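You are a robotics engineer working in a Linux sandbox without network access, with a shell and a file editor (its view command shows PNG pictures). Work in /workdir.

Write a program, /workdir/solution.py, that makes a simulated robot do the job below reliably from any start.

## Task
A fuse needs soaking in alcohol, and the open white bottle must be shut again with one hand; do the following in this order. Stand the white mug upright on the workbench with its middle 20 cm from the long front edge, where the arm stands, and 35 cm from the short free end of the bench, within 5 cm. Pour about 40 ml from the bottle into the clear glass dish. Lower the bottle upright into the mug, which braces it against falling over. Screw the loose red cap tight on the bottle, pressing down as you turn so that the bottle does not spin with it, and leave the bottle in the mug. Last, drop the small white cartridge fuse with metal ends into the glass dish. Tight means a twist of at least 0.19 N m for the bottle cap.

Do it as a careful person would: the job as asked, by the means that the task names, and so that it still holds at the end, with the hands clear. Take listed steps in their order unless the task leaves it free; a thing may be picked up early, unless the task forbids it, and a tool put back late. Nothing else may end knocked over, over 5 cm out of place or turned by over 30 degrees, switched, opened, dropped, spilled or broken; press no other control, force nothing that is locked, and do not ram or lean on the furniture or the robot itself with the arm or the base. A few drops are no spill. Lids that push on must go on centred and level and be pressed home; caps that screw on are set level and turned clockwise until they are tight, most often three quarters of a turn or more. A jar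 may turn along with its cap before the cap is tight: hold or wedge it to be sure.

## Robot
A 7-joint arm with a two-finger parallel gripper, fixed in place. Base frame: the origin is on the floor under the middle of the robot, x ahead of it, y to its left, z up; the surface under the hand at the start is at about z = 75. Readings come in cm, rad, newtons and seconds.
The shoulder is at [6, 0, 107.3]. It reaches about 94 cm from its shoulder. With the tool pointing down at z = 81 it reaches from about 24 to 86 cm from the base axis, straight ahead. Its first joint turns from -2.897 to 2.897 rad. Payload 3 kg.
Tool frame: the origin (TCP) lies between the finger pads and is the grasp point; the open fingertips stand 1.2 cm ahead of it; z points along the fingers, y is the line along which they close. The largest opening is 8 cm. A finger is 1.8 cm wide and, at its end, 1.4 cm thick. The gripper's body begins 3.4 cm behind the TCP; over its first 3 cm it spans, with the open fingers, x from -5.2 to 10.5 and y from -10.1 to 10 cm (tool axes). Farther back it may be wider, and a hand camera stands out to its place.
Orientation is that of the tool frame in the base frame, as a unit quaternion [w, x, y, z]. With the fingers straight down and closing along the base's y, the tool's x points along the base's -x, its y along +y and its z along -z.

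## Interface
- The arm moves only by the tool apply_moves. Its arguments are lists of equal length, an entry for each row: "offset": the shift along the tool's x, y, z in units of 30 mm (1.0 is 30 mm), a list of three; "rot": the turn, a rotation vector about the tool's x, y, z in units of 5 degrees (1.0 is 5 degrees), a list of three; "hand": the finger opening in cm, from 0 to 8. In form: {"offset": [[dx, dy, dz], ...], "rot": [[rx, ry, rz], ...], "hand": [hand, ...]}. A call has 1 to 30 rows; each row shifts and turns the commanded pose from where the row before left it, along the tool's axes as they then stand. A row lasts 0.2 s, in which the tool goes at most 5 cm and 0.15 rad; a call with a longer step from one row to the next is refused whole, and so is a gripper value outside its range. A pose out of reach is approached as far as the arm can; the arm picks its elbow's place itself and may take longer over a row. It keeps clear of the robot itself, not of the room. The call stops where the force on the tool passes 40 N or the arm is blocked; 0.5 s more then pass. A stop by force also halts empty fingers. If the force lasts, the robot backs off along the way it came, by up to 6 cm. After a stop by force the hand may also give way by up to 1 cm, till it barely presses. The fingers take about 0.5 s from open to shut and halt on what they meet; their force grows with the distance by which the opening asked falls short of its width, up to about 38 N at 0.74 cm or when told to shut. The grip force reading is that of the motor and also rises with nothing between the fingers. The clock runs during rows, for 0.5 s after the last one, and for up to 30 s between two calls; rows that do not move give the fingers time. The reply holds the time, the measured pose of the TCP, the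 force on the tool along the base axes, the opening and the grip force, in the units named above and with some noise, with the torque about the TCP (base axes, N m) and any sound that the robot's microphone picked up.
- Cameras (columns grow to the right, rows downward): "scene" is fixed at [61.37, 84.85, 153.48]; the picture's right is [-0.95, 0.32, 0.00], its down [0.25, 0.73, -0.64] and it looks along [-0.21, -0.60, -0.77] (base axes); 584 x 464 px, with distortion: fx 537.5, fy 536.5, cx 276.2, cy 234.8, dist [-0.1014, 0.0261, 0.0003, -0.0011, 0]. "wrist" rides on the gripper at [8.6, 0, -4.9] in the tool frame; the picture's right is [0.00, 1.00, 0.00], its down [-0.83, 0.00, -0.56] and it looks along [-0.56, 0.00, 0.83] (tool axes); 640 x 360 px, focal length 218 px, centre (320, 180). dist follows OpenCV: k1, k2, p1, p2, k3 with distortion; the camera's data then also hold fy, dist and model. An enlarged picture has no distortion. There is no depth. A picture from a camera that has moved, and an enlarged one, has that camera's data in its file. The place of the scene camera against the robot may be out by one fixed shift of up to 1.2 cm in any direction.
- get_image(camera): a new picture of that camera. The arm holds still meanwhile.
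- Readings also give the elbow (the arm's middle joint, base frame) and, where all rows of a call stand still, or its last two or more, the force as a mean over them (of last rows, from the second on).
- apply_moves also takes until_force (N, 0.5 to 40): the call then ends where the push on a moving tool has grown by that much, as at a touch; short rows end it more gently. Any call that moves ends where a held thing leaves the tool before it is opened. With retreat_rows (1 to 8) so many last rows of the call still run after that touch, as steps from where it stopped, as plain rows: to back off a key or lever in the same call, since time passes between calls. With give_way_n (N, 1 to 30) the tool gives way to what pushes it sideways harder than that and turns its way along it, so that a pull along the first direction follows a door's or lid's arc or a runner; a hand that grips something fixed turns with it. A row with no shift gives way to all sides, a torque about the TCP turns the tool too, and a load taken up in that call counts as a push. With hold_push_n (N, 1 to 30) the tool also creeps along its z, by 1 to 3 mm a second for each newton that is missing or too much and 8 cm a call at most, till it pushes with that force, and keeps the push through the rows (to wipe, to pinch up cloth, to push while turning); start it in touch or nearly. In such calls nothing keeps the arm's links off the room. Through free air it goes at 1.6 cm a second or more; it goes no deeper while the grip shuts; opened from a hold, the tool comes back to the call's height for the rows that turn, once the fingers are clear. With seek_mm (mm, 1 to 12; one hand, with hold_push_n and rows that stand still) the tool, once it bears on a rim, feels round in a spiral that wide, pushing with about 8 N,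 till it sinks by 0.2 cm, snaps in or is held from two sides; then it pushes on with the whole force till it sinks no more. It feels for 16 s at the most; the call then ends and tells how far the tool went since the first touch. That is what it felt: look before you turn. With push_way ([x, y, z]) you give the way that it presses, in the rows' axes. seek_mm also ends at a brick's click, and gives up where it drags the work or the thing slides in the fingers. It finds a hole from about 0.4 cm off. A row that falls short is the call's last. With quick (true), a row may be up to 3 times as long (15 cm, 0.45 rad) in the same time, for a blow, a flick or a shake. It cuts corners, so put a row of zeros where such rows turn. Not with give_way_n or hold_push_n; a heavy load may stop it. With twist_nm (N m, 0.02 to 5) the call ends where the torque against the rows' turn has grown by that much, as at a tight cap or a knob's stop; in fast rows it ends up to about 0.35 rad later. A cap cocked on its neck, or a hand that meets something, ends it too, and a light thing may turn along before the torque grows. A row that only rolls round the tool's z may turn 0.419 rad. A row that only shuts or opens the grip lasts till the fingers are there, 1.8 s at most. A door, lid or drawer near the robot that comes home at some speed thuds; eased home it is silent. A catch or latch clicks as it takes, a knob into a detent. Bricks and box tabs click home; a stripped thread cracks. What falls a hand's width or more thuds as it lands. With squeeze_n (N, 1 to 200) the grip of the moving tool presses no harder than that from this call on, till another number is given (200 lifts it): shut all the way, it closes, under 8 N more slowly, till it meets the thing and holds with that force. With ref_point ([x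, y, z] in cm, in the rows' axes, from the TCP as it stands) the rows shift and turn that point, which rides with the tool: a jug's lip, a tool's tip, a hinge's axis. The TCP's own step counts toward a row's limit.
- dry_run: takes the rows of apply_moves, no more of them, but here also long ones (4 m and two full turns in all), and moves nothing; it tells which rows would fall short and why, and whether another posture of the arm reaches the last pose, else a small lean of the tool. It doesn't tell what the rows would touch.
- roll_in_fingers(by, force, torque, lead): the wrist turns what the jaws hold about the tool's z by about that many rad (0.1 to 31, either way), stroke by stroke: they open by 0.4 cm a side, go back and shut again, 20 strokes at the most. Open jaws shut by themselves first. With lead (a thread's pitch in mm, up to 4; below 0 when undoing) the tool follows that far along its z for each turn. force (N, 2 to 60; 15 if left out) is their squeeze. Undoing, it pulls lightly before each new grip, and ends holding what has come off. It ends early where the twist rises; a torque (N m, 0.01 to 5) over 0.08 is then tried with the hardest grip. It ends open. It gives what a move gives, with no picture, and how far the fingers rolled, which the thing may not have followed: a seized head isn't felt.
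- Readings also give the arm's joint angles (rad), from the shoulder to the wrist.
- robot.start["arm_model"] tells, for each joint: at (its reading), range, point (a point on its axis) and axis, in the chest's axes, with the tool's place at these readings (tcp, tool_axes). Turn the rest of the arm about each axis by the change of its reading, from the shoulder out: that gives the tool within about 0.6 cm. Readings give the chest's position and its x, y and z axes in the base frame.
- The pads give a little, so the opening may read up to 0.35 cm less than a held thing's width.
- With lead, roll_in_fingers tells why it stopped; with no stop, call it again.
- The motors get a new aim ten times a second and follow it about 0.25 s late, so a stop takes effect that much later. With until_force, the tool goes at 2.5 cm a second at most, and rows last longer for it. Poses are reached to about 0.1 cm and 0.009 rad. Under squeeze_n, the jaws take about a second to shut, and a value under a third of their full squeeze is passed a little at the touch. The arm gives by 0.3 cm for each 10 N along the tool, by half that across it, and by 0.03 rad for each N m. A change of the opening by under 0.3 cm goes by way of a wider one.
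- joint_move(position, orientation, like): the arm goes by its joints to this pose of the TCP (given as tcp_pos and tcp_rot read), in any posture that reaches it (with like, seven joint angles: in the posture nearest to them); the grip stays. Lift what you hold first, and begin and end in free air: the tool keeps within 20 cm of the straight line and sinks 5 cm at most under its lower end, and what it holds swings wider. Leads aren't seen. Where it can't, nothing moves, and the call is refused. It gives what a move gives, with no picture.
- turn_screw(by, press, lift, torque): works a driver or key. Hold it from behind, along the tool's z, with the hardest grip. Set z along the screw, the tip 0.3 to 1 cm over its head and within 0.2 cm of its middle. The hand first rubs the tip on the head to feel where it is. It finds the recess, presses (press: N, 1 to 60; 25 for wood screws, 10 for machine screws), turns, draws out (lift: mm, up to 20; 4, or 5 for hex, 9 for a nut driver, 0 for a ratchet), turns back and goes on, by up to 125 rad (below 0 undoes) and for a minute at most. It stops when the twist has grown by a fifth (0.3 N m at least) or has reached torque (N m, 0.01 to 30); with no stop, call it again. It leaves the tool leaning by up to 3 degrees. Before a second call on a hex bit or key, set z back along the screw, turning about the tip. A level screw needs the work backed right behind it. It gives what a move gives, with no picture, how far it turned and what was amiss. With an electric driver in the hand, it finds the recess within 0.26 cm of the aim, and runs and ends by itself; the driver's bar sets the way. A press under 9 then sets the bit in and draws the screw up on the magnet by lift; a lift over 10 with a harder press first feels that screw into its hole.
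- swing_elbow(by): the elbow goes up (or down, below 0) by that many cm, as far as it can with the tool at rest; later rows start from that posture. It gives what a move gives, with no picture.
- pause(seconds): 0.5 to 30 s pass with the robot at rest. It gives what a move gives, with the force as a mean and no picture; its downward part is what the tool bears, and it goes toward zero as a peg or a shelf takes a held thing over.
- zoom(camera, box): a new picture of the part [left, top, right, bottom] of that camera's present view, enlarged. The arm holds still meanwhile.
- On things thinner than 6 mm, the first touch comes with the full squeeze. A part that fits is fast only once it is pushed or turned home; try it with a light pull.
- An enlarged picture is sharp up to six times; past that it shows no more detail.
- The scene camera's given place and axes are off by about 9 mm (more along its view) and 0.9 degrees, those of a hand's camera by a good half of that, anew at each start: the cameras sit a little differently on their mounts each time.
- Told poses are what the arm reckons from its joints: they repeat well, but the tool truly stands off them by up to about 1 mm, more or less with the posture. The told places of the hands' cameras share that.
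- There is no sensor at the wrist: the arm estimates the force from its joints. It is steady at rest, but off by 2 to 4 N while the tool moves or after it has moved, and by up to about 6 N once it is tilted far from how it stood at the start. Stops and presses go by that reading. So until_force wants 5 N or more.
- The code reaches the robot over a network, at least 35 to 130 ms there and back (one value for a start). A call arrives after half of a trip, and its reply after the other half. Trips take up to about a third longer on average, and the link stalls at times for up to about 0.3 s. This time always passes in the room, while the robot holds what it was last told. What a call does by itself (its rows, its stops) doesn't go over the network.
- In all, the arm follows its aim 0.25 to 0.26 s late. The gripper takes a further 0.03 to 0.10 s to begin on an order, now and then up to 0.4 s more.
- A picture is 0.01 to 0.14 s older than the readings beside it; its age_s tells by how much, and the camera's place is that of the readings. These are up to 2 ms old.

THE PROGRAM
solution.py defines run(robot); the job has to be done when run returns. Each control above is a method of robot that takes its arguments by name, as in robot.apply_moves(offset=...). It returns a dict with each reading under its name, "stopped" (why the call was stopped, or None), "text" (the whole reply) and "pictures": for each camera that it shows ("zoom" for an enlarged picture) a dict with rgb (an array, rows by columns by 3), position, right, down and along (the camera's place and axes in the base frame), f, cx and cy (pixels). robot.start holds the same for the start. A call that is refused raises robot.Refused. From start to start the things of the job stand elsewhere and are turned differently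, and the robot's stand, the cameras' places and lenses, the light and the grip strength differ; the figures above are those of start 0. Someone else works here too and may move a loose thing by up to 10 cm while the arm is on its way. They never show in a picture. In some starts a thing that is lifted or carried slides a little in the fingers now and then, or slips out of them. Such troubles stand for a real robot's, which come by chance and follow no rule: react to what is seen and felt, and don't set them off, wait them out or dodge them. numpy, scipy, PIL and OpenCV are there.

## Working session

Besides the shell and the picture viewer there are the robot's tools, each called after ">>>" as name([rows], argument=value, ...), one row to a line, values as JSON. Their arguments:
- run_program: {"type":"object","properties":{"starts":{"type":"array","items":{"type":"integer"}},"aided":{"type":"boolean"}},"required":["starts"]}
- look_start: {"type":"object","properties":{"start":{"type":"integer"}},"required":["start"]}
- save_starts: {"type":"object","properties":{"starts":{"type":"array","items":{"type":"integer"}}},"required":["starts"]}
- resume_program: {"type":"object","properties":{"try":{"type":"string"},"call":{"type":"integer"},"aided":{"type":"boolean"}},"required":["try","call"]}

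Start 0 reads:
t: 0.0
tcp_pos: [30.17, 45.84, 116.03]
tcp_rot: [0.0, 0.0, 1.0, 0.0]
force: [0.0, 0.0, 0.0]
wrist_torque: [0.0, 0.0, 0.0]
finger_gap: 8.0
grasp_force: 0.0
joint angles: [1.073, -0.136, 0.01, 1.995, 0.002, 1.283, 1.084]
elbow: [7.81, 3.38, 139.71]
chest position: [0.02, -0.0, 107.29]
chest axes: [[1.0, 0.0, 0.0], [0.0, 1.0, 0.0], [0.0, 0.0, 1.0]]
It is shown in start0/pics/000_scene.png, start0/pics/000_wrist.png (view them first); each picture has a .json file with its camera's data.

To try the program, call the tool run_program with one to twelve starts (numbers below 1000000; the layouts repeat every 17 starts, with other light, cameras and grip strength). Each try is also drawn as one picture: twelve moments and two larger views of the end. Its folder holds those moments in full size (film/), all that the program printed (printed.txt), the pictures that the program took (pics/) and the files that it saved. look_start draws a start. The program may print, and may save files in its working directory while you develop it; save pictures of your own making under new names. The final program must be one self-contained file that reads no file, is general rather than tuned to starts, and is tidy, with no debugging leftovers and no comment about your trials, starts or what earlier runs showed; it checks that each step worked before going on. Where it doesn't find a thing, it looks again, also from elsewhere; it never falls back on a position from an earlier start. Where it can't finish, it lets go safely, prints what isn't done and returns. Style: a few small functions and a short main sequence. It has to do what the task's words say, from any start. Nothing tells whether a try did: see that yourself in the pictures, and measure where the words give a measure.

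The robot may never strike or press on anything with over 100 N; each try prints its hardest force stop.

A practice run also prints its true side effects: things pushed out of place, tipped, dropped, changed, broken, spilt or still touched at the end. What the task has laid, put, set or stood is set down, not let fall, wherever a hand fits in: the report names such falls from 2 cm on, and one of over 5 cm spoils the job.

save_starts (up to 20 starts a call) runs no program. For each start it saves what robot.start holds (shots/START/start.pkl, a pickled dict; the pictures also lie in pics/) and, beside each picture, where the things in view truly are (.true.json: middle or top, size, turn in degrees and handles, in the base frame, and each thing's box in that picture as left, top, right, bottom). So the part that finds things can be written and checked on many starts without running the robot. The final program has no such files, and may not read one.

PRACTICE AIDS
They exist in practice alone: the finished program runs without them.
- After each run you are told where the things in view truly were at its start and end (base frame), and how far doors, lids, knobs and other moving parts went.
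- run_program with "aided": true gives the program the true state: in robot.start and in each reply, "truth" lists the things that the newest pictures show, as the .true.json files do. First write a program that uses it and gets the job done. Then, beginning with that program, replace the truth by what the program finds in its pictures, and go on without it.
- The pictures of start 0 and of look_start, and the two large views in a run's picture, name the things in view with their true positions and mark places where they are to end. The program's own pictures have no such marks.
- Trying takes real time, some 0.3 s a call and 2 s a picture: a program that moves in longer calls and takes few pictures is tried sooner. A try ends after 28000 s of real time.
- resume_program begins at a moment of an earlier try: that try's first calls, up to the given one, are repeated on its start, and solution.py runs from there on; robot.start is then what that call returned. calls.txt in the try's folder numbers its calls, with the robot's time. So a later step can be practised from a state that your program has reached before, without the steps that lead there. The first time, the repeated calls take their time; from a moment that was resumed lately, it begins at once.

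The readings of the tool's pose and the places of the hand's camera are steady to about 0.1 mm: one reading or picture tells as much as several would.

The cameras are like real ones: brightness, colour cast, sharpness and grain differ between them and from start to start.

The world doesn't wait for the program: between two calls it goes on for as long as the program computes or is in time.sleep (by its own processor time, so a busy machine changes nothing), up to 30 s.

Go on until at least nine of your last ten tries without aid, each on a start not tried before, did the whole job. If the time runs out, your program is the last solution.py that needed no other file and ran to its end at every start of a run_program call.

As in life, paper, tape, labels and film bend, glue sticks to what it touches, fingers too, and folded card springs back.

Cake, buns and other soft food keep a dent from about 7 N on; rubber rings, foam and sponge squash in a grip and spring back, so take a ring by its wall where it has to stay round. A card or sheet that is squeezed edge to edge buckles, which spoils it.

```bash
cd /workdir; ls -laR . | head -50; cat start0/pics/*.json; nproc; python3 -c "import numpy, scipy, cv2; print(numpy.__version__, scipy.__version__, cv2.__version__)"
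```

```text
.:
total 16
drwxr-xr-x  4 agent agent 4096 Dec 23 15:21 .
drwxr-xr-x 22 root  root  4096 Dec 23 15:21 ..
drwxr-xr-x  2 agent agent 4096 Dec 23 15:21 pics
drwxr-xr-x  3 agent agent 4096 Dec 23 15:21 start0

./pics:
total 8
drwxr-xr-x 2 agent agent 4096 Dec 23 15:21 .
drwxr-xr-x 4 agent agent 4096 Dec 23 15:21 ..

./start0:
total 12
drwxr-xr-x 3 agent agent 4096 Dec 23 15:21 .
drwxr-xr-x 4 agent agent 4096 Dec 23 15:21 ..
drwxr-xr-x 2 agent agent 4096 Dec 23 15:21 pics

./start0/pics:
total 820
drwxr-xr-x 2 agent agent   4096 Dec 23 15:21 .
drwxr-xr-x 3 agent agent   4096 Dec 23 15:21 ..
-rw-r--r-- 1 agent agent    275 Jan  1  1970 000_scene.json
-rw-r--r-- 1 agent agent 399178 Jan  1  1970 000_scene.png
-rw-r--r-- 1 agent agent    195 Jan  1  1970 000_wrist.json
-rw-r--r-- 1 agent agent 419977 Jan  1  1970 000_wrist.png
{"position": [61.37, 84.85, 153.48], "right": [-0.9461, 0.3239, 0.0], "down": [0.2502, 0.7307, -0.6352], "along": [-0.2057, -0.6009, -0.7724], "f": 537.5, "cx": 276.2, "cy": 234.8, "fy": 536.5, "dist": [-0.1014, 0.0261, 0.0003, -0.0011, 0], "model": "radial", "age_s": 0.018}{"position": [21.55, 45.89, 120.96], "right": [-0.0008, 1.0, -0.0007], "down": [0.8275, 0.0011, 0.5614], "along": [0.5614, -0.0001, -0.8275], "f": 218.2, "cx": 320.0, "cy": 180.0, "age_s": 0.041}2
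2.3.5 1.16.1 4.12.0
```

View /workdir/start0/pics/000_scene.png

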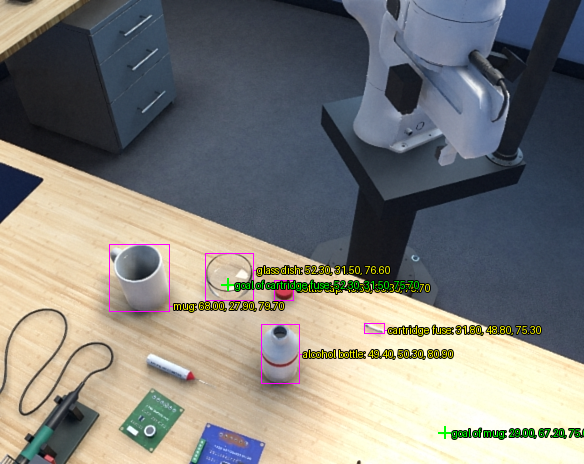

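View /workdir/start0/pics/000_wrist.png

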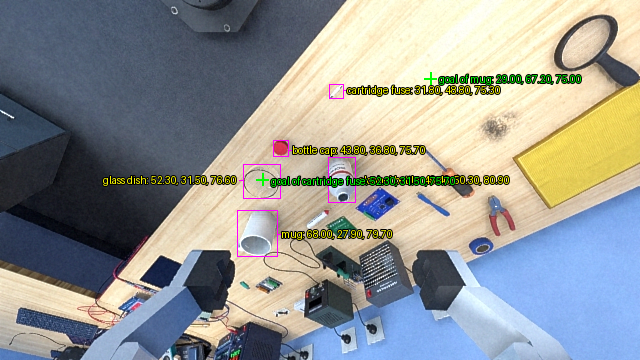

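>>> save_starts(starts=[0,1,2,3,4,5,6,7,8,9,10,11,12,13,14,15,16])

```text
shots/0: start.pkl, pics/000_scene.true.json, pics/000_wrist.true.json
shots/1: start.pkl, pics/000_scene.true.json, pics/000_wrist.true.json
shots/2: start.pkl, pics/000_scene.true.json, pics/000_wrist.true.json
shots/3: start.pkl, pics/000_scene.true.json, pics/000_wrist.true.json
shots/4: start.pkl, pics/000_scene.true.json, pics/000_wrist.true.json
shots/5: start.pkl, pics/000_scene.true.json, pics/000_wrist.true.json
shots/6: start.pkl, pics/000_scene.true.json, pics/000_wrist.true.json
shots/7: start.pkl, pics/000_scene.true.json, pics/000_wrist.true.json
shots/8: start.pkl, pics/000_scene.true.json, pics/000_wrist.true.json
shots/9: start.pkl, pics/000_scene.true.json, pics/000_wrist.true.json
shots/10: start.pkl, pics/000_scene.true.json, pics/000_wrist.true.json
shots/11: start.pkl, pics/000_scene.true.json, pics/000_wrist.true.json
shots/12: start.pkl, pics/000_scene.true.json, pics/000_wrist.true.json
shots/13: start.pkl, pics/000_scene.true.json, pics/000_wrist.true.json
shots/14: start.pkl, pics/000_scene.true.json, pics/000_wrist.true.json
shots/15: start.pkl, pics/000_scene.true.json, pics/000_wrist.true.json
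shots/16: start.pkl, pics/000_scene.true.json, pics/000_wrist.true.json
```

>>> look_start(start=1)

```text
t: 0.0
tcp_pos: [42.41, 6.6, 105.99]
tcp_rot: [0.001, -0.001, 1.0, 0.0]
force: [0.0, 0.0, 0.0]
wrist_torque: [0.0, 0.0, 0.0]
finger_gap: 8.0
grasp_force: 0.1
joint angles: [0.175, -0.543, 0.005, 2.634, 0.003, 1.049, 0.176]
elbow: [-3.09, -1.6, 138.62]
chest position: [0.0, 0.01, 107.3]
chest axes: [[1.0, 0.0, 0.0], [0.0, 1.0, 0.0], [0.0, 0.0, 1.0]]
pictures: runs/002_start1/pics/000_scene.png, runs/002_start1/pics/000_wrist.png
```

```bash
cd /workdir; ls shots/0 shots/0/pics; cat shots/0/pics/*.true.json; python3 -c "
import pickle
s=pickle.load(open('shots/0/start.pkl','rb'))
for k,v in s.items():
    if k=='pictures':
        for c,p in v.items(): print(c,{a:(b.shape if a=='rgb' else b) for a,b in p.items()})
    else: print(k,v)
"
```

```text
shots/0:
pics
start.pkl

shots/0/pics:
000_scene.json
000_scene.png
000_scene.true.json
000_wrist.json
000_wrist.png
000_wrist.true.json
{"time_s": 0.0, "things": [{"name": "mug", "centre": [68.0, 27.9, 79.7], "size": [11.6, 7.8, 9.5], "yaw": -56.0, "tilt": 0, "foot_top_z": [75.0, 84.5], "handles": [[71.0, 23.4, 80.5]], "box": [109, 244, 169, 311]}, {"name": "workbench top", "top": [80.6, 45.3, 75.0], "size": [80.0, 172.0], "yaw": -135.0}, {"name": "alcohol bottle", "centre": [49.4, 50.3, 80.9], "size": [5.6, 5.6, 11.8], "yaw": -127.0, "tilt": 0, "foot_top_z": [75.0, 86.8], "box": [261, 324, 299, 383]}, {"name": "glass dish", "centre": [52.3, 31.5, 76.6], "size": [8.4, 8.2, 3.2], "yaw": -153.0, "tilt": 0, "foot_top_z": [75.0, 78.2], "box": [205, 253, 253, 300]}, {"name": "cartridge fuse", "centre": [31.8, 48.8, 75.3], "size": [0.6, 0.6, 3.2], "yaw": -135.0, "tilt": 90, "foot_top_z": [75.0, 75.6], "box": [364, 323, 384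, 333]}, {"name": "bottle cap", "centre": [43.8, 36.8, 75.7], "size": [3.3, 3.3, 1.5], "yaw": -135.0, "tilt": 0, "foot_top_z": [75.0, 76.5], "box": [274, 280, 293, 300]}]}{"time_s": 0.0, "things": [{"name": "mug", "centre": [68.0, 27.9, 79.7], "size": [11.6, 7.8, 9.5], "yaw": -56.0, "tilt": 0, "foot_top_z": [75.0, 84.5], "handles": [[71.0, 23.4, 80.5]], "box": [237, 210, 277, 256]}, {"name": "workbench top", "top": [80.6, 45.3, 75.0], "size": [80.0, 172.0], "yaw": -135.0}, {"name": "alcohol bottle", "centre": [49.4, 50.3, 80.9], "size": [5.6, 5.6, 11.8], "yaw": -127.0, "tilt": 0, "foot_top_z": [75.0, 86.8], "box": [328, 157, 355, 202]}, {"name": "glass dish", "centre": [52.3, 31.5, 76.6], "size": [8.4, 8.2, 3.2], "yaw": -153.0, "tilt": 0, "foot_top_z": [75.0, 78.2], "box": [243, 164, 280, 198]}, {"name": "cartridge fuse", "centre": [31.8, 48.8, 75.3], "size": [0.6, 0.6, 3.2], "yaw": -135.0, "tilt": 90, "foot_top_z": [75.0, 75.6], "box": [329, 84, 343, 98]}, {"name": "bottle cap", "centre": [43.8, 36.8, 75.7], "size": [3.3, 3.3, 1.5], "yaw": -135.0, "tilt": 0, "foot_top_z": [75.0, 76.5], "box": [273, 140, 288, 156]}]}stopped None
text t: 0.0
tcp_pos: [30.17, 45.84, 116.03]
tcp_rot: [0.0, 0.0, 1.0, 0.0]
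force: [0.0, 0.0, 0.0]
wrist_torque: [0.0, 0.0, 0.0]
finger_gap: 8.0
grasp_force: 0.0
joint angles: [1.073, -0.136, 0.01, 1.995, 0.002, 1.283, 1.084]
elbow: [7.81, 3.38, 139.71]
chest position: [0.02, -0.0, 107.29]
chest axes: [[1.0, 0.0, 0.0], [0.0, 1.0, 0.0], [0.0, 0.0, 1.0]]
t 0.0
tcp_pos [30.17, 45.84, 116.03]
tcp_rot [0.0, 0.0, 1.0, 0.0]
force [0.0, 0.0, 0.0]
wrist_torque [0.0, 0.0, 0.0]
finger_gap 8.0
grasp_force 0.0
joint angles [1.073, -0.136, 0.01, 1.995, 0.002, 1.283, 1.084]
elbow [7.81, 3.38, 139.71]
chest position [0.02, -0.0, 107.29]
chest axes [[1.0, 0.0, 0.0], [0.0, 1.0, 0.0], [0.0, 0.0, 1.0]]
scene {'position': array([ 61.37,  84.85, 153.48]), 'right': array([-0.9461,  0.3239,  0.    ]), 'down': array([ 0.2502,  0.7307, -0.6352]), 'along': array([-0.2057, -0.6009, -0.7724]), 'f': 537.5, 'cx': 276.2, 'cy': 234.8, 'fy': 536.5, 'dist': array([-0.1014,  0.0261,  0.0003, -0.0011,  0.    ]), 'model': 'radial', 'age_s': 0.018, 'rgb': (464, 584, 3)}
wrist {'position': array([ 21.55,  45.89, 120.96]), 'right': array([-8.e-04,  1.e+00, -7.e-04]), 'down': array([0.8275, 0.0011, 0.5614]), 'along': array([ 5.614e-01, -1.000e-04, -8.275e-01]), 'f': 218.2, 'cx': 320.0, 'cy': 180.0, 'age_s': 0.041, 'rgb': (360, 640, 3)}
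arm_model {'at': [1.07425, -0.13648, 0.01065, 1.99526, 0.0014, 1.28299, 1.08402], 'range': [[-2.86234, 2.86234], [-1.72788, 1.72788], [-2.86234, 2.86234], [0.10472, 3.03687], [-2.86234, 2.86234], [-0.57596, 3.12414], [-3.64774, 2.07694]], 'point': [[6.0, 0.0, 0.0], [6.0, 0.0, 0.0], [3.95, -3.78, 31.31], [7.77, 3.45, 32.43], [26.06, 38.07, 29.44], [26.06, 38.07, 29.44], [30.18, 45.85, 18.73]], 'axis': [[0.0, 0.0, 1.0], [-0.8792, 0.4764, 0.0], [-0.0649, -0.1197, 0.9907], [-0.8842, 0.4671, -0.0015], [0.4482, 0.8476, -0.284], [-0.884, 0.4675, 0.0], [0.0, -0.0001, -1.0]], 'slides': [False, False, False, False, False, False, False], 'tcp': [30.18, 45.85, 8.73], 'tool_axes': [[-1.0, -0.0004, 0.0], [-0.0004, 1.0, -0.0001], [0.0, -0.0001, -1.0]]}
```

View /workdir/runs/002_start1/pics/000_scene.png

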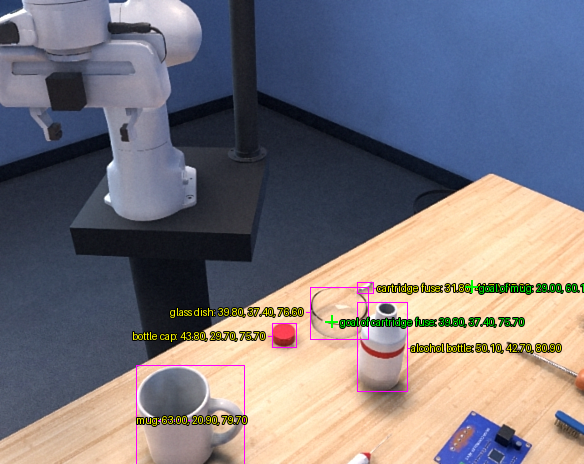

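View /workdir/runs/002_start1/pics/000_wrist.png

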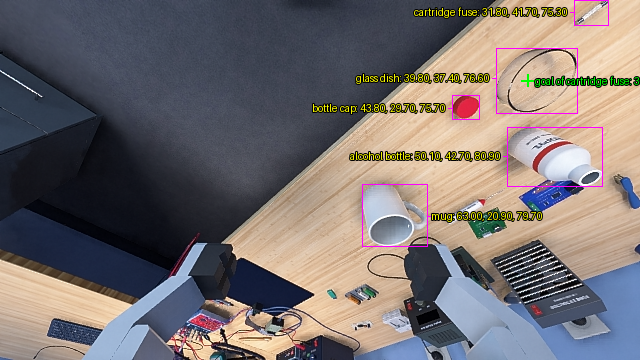

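```bash
cd /workdir; cat > sheet.py <<'E'
import pickle, json, numpy as np, cv2
from PIL import Image
for cam,(w,h),cols in (('scene',(584,464),3),('wrist',(640,360),3)):
    ims=[np.array(Image.open(f'shots/{i}/pics/000_{cam}.png').convert('RGB')) for i in range(17)]
    ims=[cv2.resize(a,(w,h)) if a.shape[:2]!=(h,w) else a for a in ims]+[np.zeros((h,w,3),np.uint8)]
    for k in range(2):
        rows=[np.hstack(ims[k*9+r*3:k*9+r*3+3]) for r in range(3)]
        Image.fromarray(np.vstack(rows)).save(f'pics/sheet_{cam}{k}.png')
for i in range(17):
    s=pickle.load(open(f'shots/{i}/start.pkl','rb'))
    T={}
    for cam in ('scene','wrist'):
        for t in json.load(open(f'shots/{i}/pics/000_{cam}.true.json'))['things']:
            T.setdefault(t['name'],t); T[t['name']].setdefault('seen',[]).append(cam[0])
    p=s['pictures']['scene']
    print(i,'tcp',s['tcp_pos'],s['tcp_rot'],'cam',p['position'],p['along'],p['f'],p['rgb'].shape,s['pictures']['wrist']['f'],s['pictures']['wrist']['rgb'].shape, s['chest position'])
    for n,t in sorted(T.items()): print('    ',n,t.get('centre',t.get('top')),t['size'],t['yaw'],t.get('handles',''),''.join(t['seen']))
E
python3 sheet.py
```

```text
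0 tcp [30.17, 45.84, 116.03] [0.0, 0.0, 1.0, 0.0] cam [ 61.37  84.85 153.48] [-0.2057 -0.6009 -0.7724] 537.5 (464, 584, 3) 218.2 (360, 640, 3) [0.02, -0.0, 107.29]
     alcohol bottle [49.4, 50.3, 80.9] [5.6, 5.6, 11.8] -127.0  sw
     bottle cap [43.8, 36.8, 75.7] [3.3, 3.3, 1.5] -135.0  sw
     cartridge fuse [31.8, 48.8, 75.3] [0.6, 0.6, 3.2] -135.0  sw
     glass dish [52.3, 31.5, 76.6] [8.4, 8.2, 3.2] -153.0  sw
     mug [68.0, 27.9, 79.7] [11.6, 7.8, 9.5] -56.0 [[71.0, 23.4, 80.5]] sw
     workbench top [80.6, 45.3, 75.0] [80.0, 172.0] -135.0  sw
1 tcp [42.41, 6.6, 105.99] [0.001, -0.001, 1.0, 0.0] cam [105.09  34.85 133.79] [-0.8272 -0.0695 -0.5575] 585.2 (464, 584, 3) 218.2 (360, 640, 3) [0.0, 0.01, 107.3]
     alcohol bottle [50.1, 42.7, 80.9] [5.6, 5.6, 11.8] -179.0  sw
     bottle cap [43.8, 29.7, 75.7] [3.3, 3.3, 1.5] -135.0  sw
     cartridge fuse [31.8, 41.7, 75.3] [0.6, 0.6, 3.2] -135.0  sw
     glass dish [39.8, 37.4, 76.6] [8.4, 8.2, 3.2] -118.0  sw
     mug [63.0, 20.9, 79.7] [11.6, 7.8, 9.5] 89.0 [[63.1, 26.2, 80.5]] sw
2 tcp [55.68, -5.33, 114.5] [0.0, 0.0, 1.0, 0.0] cam [ 33.04 -45.42 156.78] [ 0.2607  0.4994 -0.8262] 496.3 (464, 584, 3) 218.2 (360, 640, 3) [-0.0, 0.01, 107.3]
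     alcohol bottle [74.2, 3.3, 80.9] [5.6, 5.6, 11.8] 56.0  sw
     bottle cap [57.0, -5.0, 75.7] [3.3, 3.3, 1.5] -180.0  sw
     cartridge fuse [57.0, 12.0, 75.3] [0.6, 0.6, 3.2] 180.0  sw
     glass dish [69.3, -12.2, 76.6] [8.4, 8.2, 3.2] -145.0  sw
     mug [53.7, -25.8, 79.7] [11.6, 7.8, 9.5] -73.0 [[55.3, -30.9, 80.5]] sw
     workbench top [89.0, -25.0, 75.0] [80.0, 172.0] -180.0  sw
3 tcp [47.36, 7.44, 113.85] [0.0, 0.0, 1.0, 0.0] cam [ 85.53 -11.89 135.42] [-0.6211  0.4974 -0.6057] 583.4 (464, 584, 3) 218.2 (360, 640, 3) [-0.01, 0.01, 107.3]
     alcohol bottle [50.3, 45.9, 80.9] [5.6, 5.6, 11.8] -27.0  sw
     bottle cap [43.8, 29.7, 75.7] [3.3, 3.3, 1.5] -135.0  sw
     cartridge fuse [31.8, 41.7, 75.3] [0.6, 0.6, 3.2] -135.0  sw
     glass dish [54.0, 34.9, 76.6] [8.4, 8.2, 3.2] 160.0  sw
     mug [54.7, 16.7, 79.7] [11.6, 7.8, 9.5] -44.0 [[58.6, 12.9, 80.5]] sw
     workbench top [80.6, 38.2, 75.0] [80.0, 172.0] -135.0  sw
4 tcp [37.71, 19.15, 114.69] [-0.001, 0.0, 1.0, 0.0] cam [ 49.44  80.58 152.35] [-0.1172 -0.6224 -0.7738] 486.7 (464, 584, 3) 218.2 (360, 640, 3) [0.02, -0.01, 107.3]
     alcohol bottle [43.3, 50.6, 80.9] [5.6, 5.6, 11.8] -84.0  sw
     bottle cap [43.8, 29.7, 75.7] [3.3, 3.3, 1.5] -135.0  sw
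     cartridge fuse [31.8, 41.7, 75.3] [0.6, 0.6, 3.2] -135.0  sw
     glass dish [47.7, 19.8, 76.6] [8.4, 8.2, 3.2] 63.0  sw
     mug [58.4, 12.1, 79.7] [11.6, 7.8, 9.5] -37.0 [[62.7, 8.9, 80.5]] sw
     workbench top [80.6, 38.2, 75.0] [80.0, 172.0] -135.0  sw
5 tcp [42.27, -2.7, 106.17] [0.0, 0.0, 1.0, 0.0] cam [ 82.65  64.56 160.35] [-0.4845 -0.3367 -0.8074] 584.1 (464, 584, 3) 218.2 (360, 640, 3) [0.0, 0.0, 107.3]
     alcohol bottle [53.4, 56.4, 80.9] [5.6, 5.6, 11.8] -28.0  sw
     cartridge fuse [31.8, 48.8, 75.3] [0.6, 0.6, 3.2] -135.0  sw
     glass dish [45.3, 48.0, 76.6] [8.4, 8.2, 3.2] -115.0  sw
     mug [64.9, 28.3, 79.7] [11.6, 7.8, 9.5] 97.0 [[64.3, 33.6, 80.5]] sw
     workbench top [80.6, 45.3, 75.0] [80.0, 172.0] -135.0  sw
6 tcp [36.57, 31.86, 111.18] [0.0, -0.001, 1.0, 0.0] cam [ 81.2   49.05 152.01] [-0.4041 -0.5044 -0.7631] 494.3 (464, 584, 3) 218.2 (360, 640, 3) [-0.0, 0.01, 107.3]
     alcohol bottle [64.8, 15.2, 80.9] [5.6, 5.6, 11.8] 27.0  sw
     cartridge fuse [57.0, 12.0, 75.3] [0.6, 0.6, 3.2] 180.0  sw
     glass dish [70.3, -7.8, 76.6] [8.4, 8.2, 3.2] -7.0  sw
     mug [54.6, -19.4, 79.7] [11.6, 7.8, 9.5] 93.0 [[54.3, -14.1, 80.5]] sw
     workbench top [89.0, -25.0, 75.0] [80.0, 172.0] -180.0  sw
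7 tcp [39.03, 12.69, 108.63] [0.0, 0.0, 1.0, 0.0] cam [ 91.65  46.72 147.83] [-0.689  -0.1771 -0.7028] 585.2 (464, 584, 3) 218.2 (360, 640, 3) [0.01, 0.01, 107.3]
     alcohol bottle [38.4, 49.6, 80.9] [5.6, 5.6, 11.8] 175.0  sw
     bottle cap [40.3, 33.2, 75.7] [3.3, 3.3, 1.5] -135.0  sw
     cartridge fuse [28.3, 45.3, 75.3] [0.6, 0.6, 3.2] -135.0  sw
     glass dish [49.0, 39.5, 76.6] [8.4, 8.2, 3.2] -14.0  sw
     mug [58.9, 19.9, 79.7] [11.6, 7.8, 9.5] -79.0 [[60.0, 14.6, 80.5]] sw
     workbench top [77.1, 41.7, 75.0] [80.0, 172.0] -135.0  sw
8 tcp [12.55, 49.75, 111.79] [0.0, -0.001, 1.0, 0.0] cam [ 79.27   3.85 152.75] [-0.5468  0.3566 -0.7575] 442.4 (464, 584, 3) 218.2 (360, 640, 3) [0.02, 0.0, 107.28]
     alcohol bottle [43.8, 48.4, 80.9] [5.6, 5.6, 11.8] 175.0  sw
     cartridge fuse [31.8, 48.8, 75.3] [0.6, 0.6, 3.2] -135.0  sw
     glass dish [55.7, 43.4, 76.6] [8.4, 8.2, 3.2] 55.0  sw
     mug [58.4, 19.8, 79.7] [11.6, 7.8, 9.5] -121.0 [[55.7, 15.2, 80.5]] sw
     workbench top [80.6, 45.3, 75.0] [80.0, 172.0] -135.0  sw
9 tcp [43.41, -1.96, 114.67] [0.0, 0.0, 1.0, 0.0] cam [ 61.01 -35.76 138.82] [-0.1003  0.8338 -0.5429] 585.2 (464, 584, 3) 218.2 (360, 640, 3) [-0.02, 0.0, 107.29]
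     alcohol bottle [58.5, 48.7, 80.9] [5.6, 5.6, 11.8] 82.0  sw
     cartridge fuse [38.9, 41.7, 75.3] [0.6, 0.6, 3.2] -135.0  sw
     glass dish [46.7, 37.9, 76.6] [8.4, 8.2, 3.2] 124.0  sw
     mug [72.7, 22.2, 79.7] [11.6, 7.8, 9.5] 131.0 [[69.2, 26.3, 80.5]] sw
     workbench top [87.7, 38.2, 75.0] [80.0, 172.0] -135.0  sw
10 tcp [18.72, 39.44, 106.93] [-0.001, 0.001, 1.0, 0.001] cam [ 40.58  82.81 154.04] [ 0.1141 -0.5372 -0.8357] 453.0 (464, 584, 3) 218.2 (360, 640, 3) [0.0, -0.0, 107.3]
     alcohol bottle [55.9, 59.1, 80.9] [5.6, 5.6, 11.8] -20.0  sw
     bottle cap [50.9, 36.8, 75.7] [3.3, 3.3, 1.5] -135.0  sw
     cartridge fuse [38.9, 48.8, 75.3] [0.6, 0.6, 3.2] -135.0  sw
     glass dish [60.2, 46.5, 76.6] [8.4, 8.2, 3.2] -116.0  sw
     mug [65.2, 24.0, 79.7] [11.6, 7.8, 9.5] 20.0 [[70.2, 25.8, 80.5]] sw
     workbench top [87.7, 45.3, 75.0] [80.0, 172.0] -135.0  sw
11 tcp [25.84, 41.06, 115.12] [0.0, 0.0, 1.0, 0.0] cam [ 99.1   29.01 142.03] [-0.7905  0.0358 -0.6114] 559.7 (464, 584, 3) 218.2 (360, 640, 3) [0.01, -0.0, 107.3]
     alcohol bottle [36.9, 52.3, 80.9] [5.6, 5.6, 11.8] 121.0  sw
     bottle cap [43.8, 36.8, 75.7] [3.3, 3.3, 1.5] -135.0  sw
     cartridge fuse [31.8, 48.8, 75.3] [0.6, 0.6, 3.2] -135.0  sw
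     glass dish [53.4, 33.7, 76.6] [8.4, 8.2, 3.2] 14.0  sw
     mug [58.2, 22.0, 79.7] [11.6, 7.8, 9.5] 39.0 [[62.3, 25.3, 80.5]] sw
     workbench top [80.6, 45.3, 75.0] [80.0, 172.0] -135.0  sw
12 tcp [38.59, 14.0, 112.04] [0.0, 0.0, 1.0, 0.0] cam [101.99  42.59 147.41] [-0.7003 -0.0762 -0.7098] 574.6 (464, 584, 3) 218.2 (360, 640, 3) [0.01, -0.0, 107.3]
     alcohol bottle [44.7, 60.2, 80.9] [5.6, 5.6, 11.8] 174.0  sw
     bottle cap [50.9, 36.8, 75.7] [3.3, 3.3, 1.5] -135.0  sw
     cartridge fuse [38.9, 48.8, 75.3] [0.6, 0.6, 3.2] -135.0  sw
     glass dish [63.7, 41.1, 76.6] [8.4, 8.2, 3.2] -102.0  sw
     mug [70.3, 25.6, 79.7] [11.6, 7.8, 9.5] -47.0 [[74.0, 21.7, 80.5]] sw
13 tcp [8.68, 54.29, 109.51] [0.0, -0.001, 1.0, 0.0] cam [ 69.45  91.82 149.28] [-0.3771 -0.5954 -0.7094] 528.1 (464, 584, 3) 218.2 (360, 640, 3) [0.01, 0.01, 107.3]
     alcohol bottle [50.4, 50.4, 80.9] [5.6, 5.6, 11.8] -26.0  sw
     cartridge fuse [35.3, 52.3, 75.3] [0.6, 0.6, 3.2] -135.0  sw
     glass dish [58.0, 43.9, 76.6] [8.4, 8.2, 3.2] -135.0  sw
     mug [63.8, 27.6, 79.7] [11.6, 7.8, 9.5] 106.0 [[62.3, 32.8, 80.5]] sw
     workbench top [84.1, 48.8, 75.0] [80.0, 172.0] -135.0  sw
14 tcp [48.29, -3.27, 111.77] [0.0, -0.001, 1.0, 0.0] cam [ 17.99  85.95 147.21] [ 0.2883 -0.6666 -0.6874] 434.7 (464, 584, 3) 218.2 (360, 640, 3) [-0.0, -0.01, 107.3]
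     alcohol bottle [45.9, 43.1, 80.9] [5.6, 5.6, 11.8] -47.0  sw
     cartridge fuse [31.8, 41.7, 75.3] [0.6, 0.6, 3.2] -135.0  sw
     glass dish [59.8, 31.8, 76.6] [8.4, 8.2, 3.2] -80.0  sw
     mug [56.4, 16.1, 79.7] [11.6, 7.8, 9.5] -66.0 [[58.5, 11.2, 80.5]] sw
     workbench top [80.6, 38.2, 75.0] [80.0, 172.0] -135.0  sw
15 tcp [46.91, 9.3, 106.95] [0.0, 0.0, 1.0, 0.0] cam [100.03   0.38 133.01] [-0.6884  0.4316 -0.5829] 546.3 (464, 584, 3) 218.2 (360, 640, 3) [-0.0, 0.0, 107.31]
     alcohol bottle [56.9, 56.6, 80.9] [5.6, 5.6, 11.8] -15.0  sw
     bottle cap [50.9, 36.8, 75.7] [3.3, 3.3, 1.5] -135.0  sw
     cartridge fuse [38.9, 48.8, 75.3] [0.6, 0.6, 3.2] -135.0  sw
     glass dish [61.3, 34.2, 76.6] [8.4, 8.2, 3.2] -42.0  sw
     mug [70.9, 28.0, 79.7] [11.6, 7.8, 9.5] 26.0 [[75.7, 30.3, 80.5]] sw
     workbench top [87.7, 45.3, 75.0] [80.0, 172.0] -135.0  sw
16 tcp [25.26, 49.95, 115.79] [0.0, 0.0, 1.0, 0.0] cam [ 92.67   0.93 156.15] [-0.5455  0.3476 -0.7626] 413.9 (464, 584, 3) 218.2 (360, 640, 3) [0.0, 0.01, 107.32]
     alcohol bottle [49.1, 55.0, 80.9] [5.6, 5.6, 11.8] -65.0  sw
     cartridge fuse [38.9, 41.7, 75.3] [0.6, 0.6, 3.2] -135.0  sw
     glass dish [59.6, 24.7, 76.6] [8.4, 8.2, 3.2] 57.0  sw
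     mug [72.6, 18.7, 79.7] [11.6, 7.8, 9.5] -78.0 [[73.7, 13.4, 80.5]] sw
     workbench top [87.7, 38.2, 75.0] [80.0, 172.0] -135.0  sw
```

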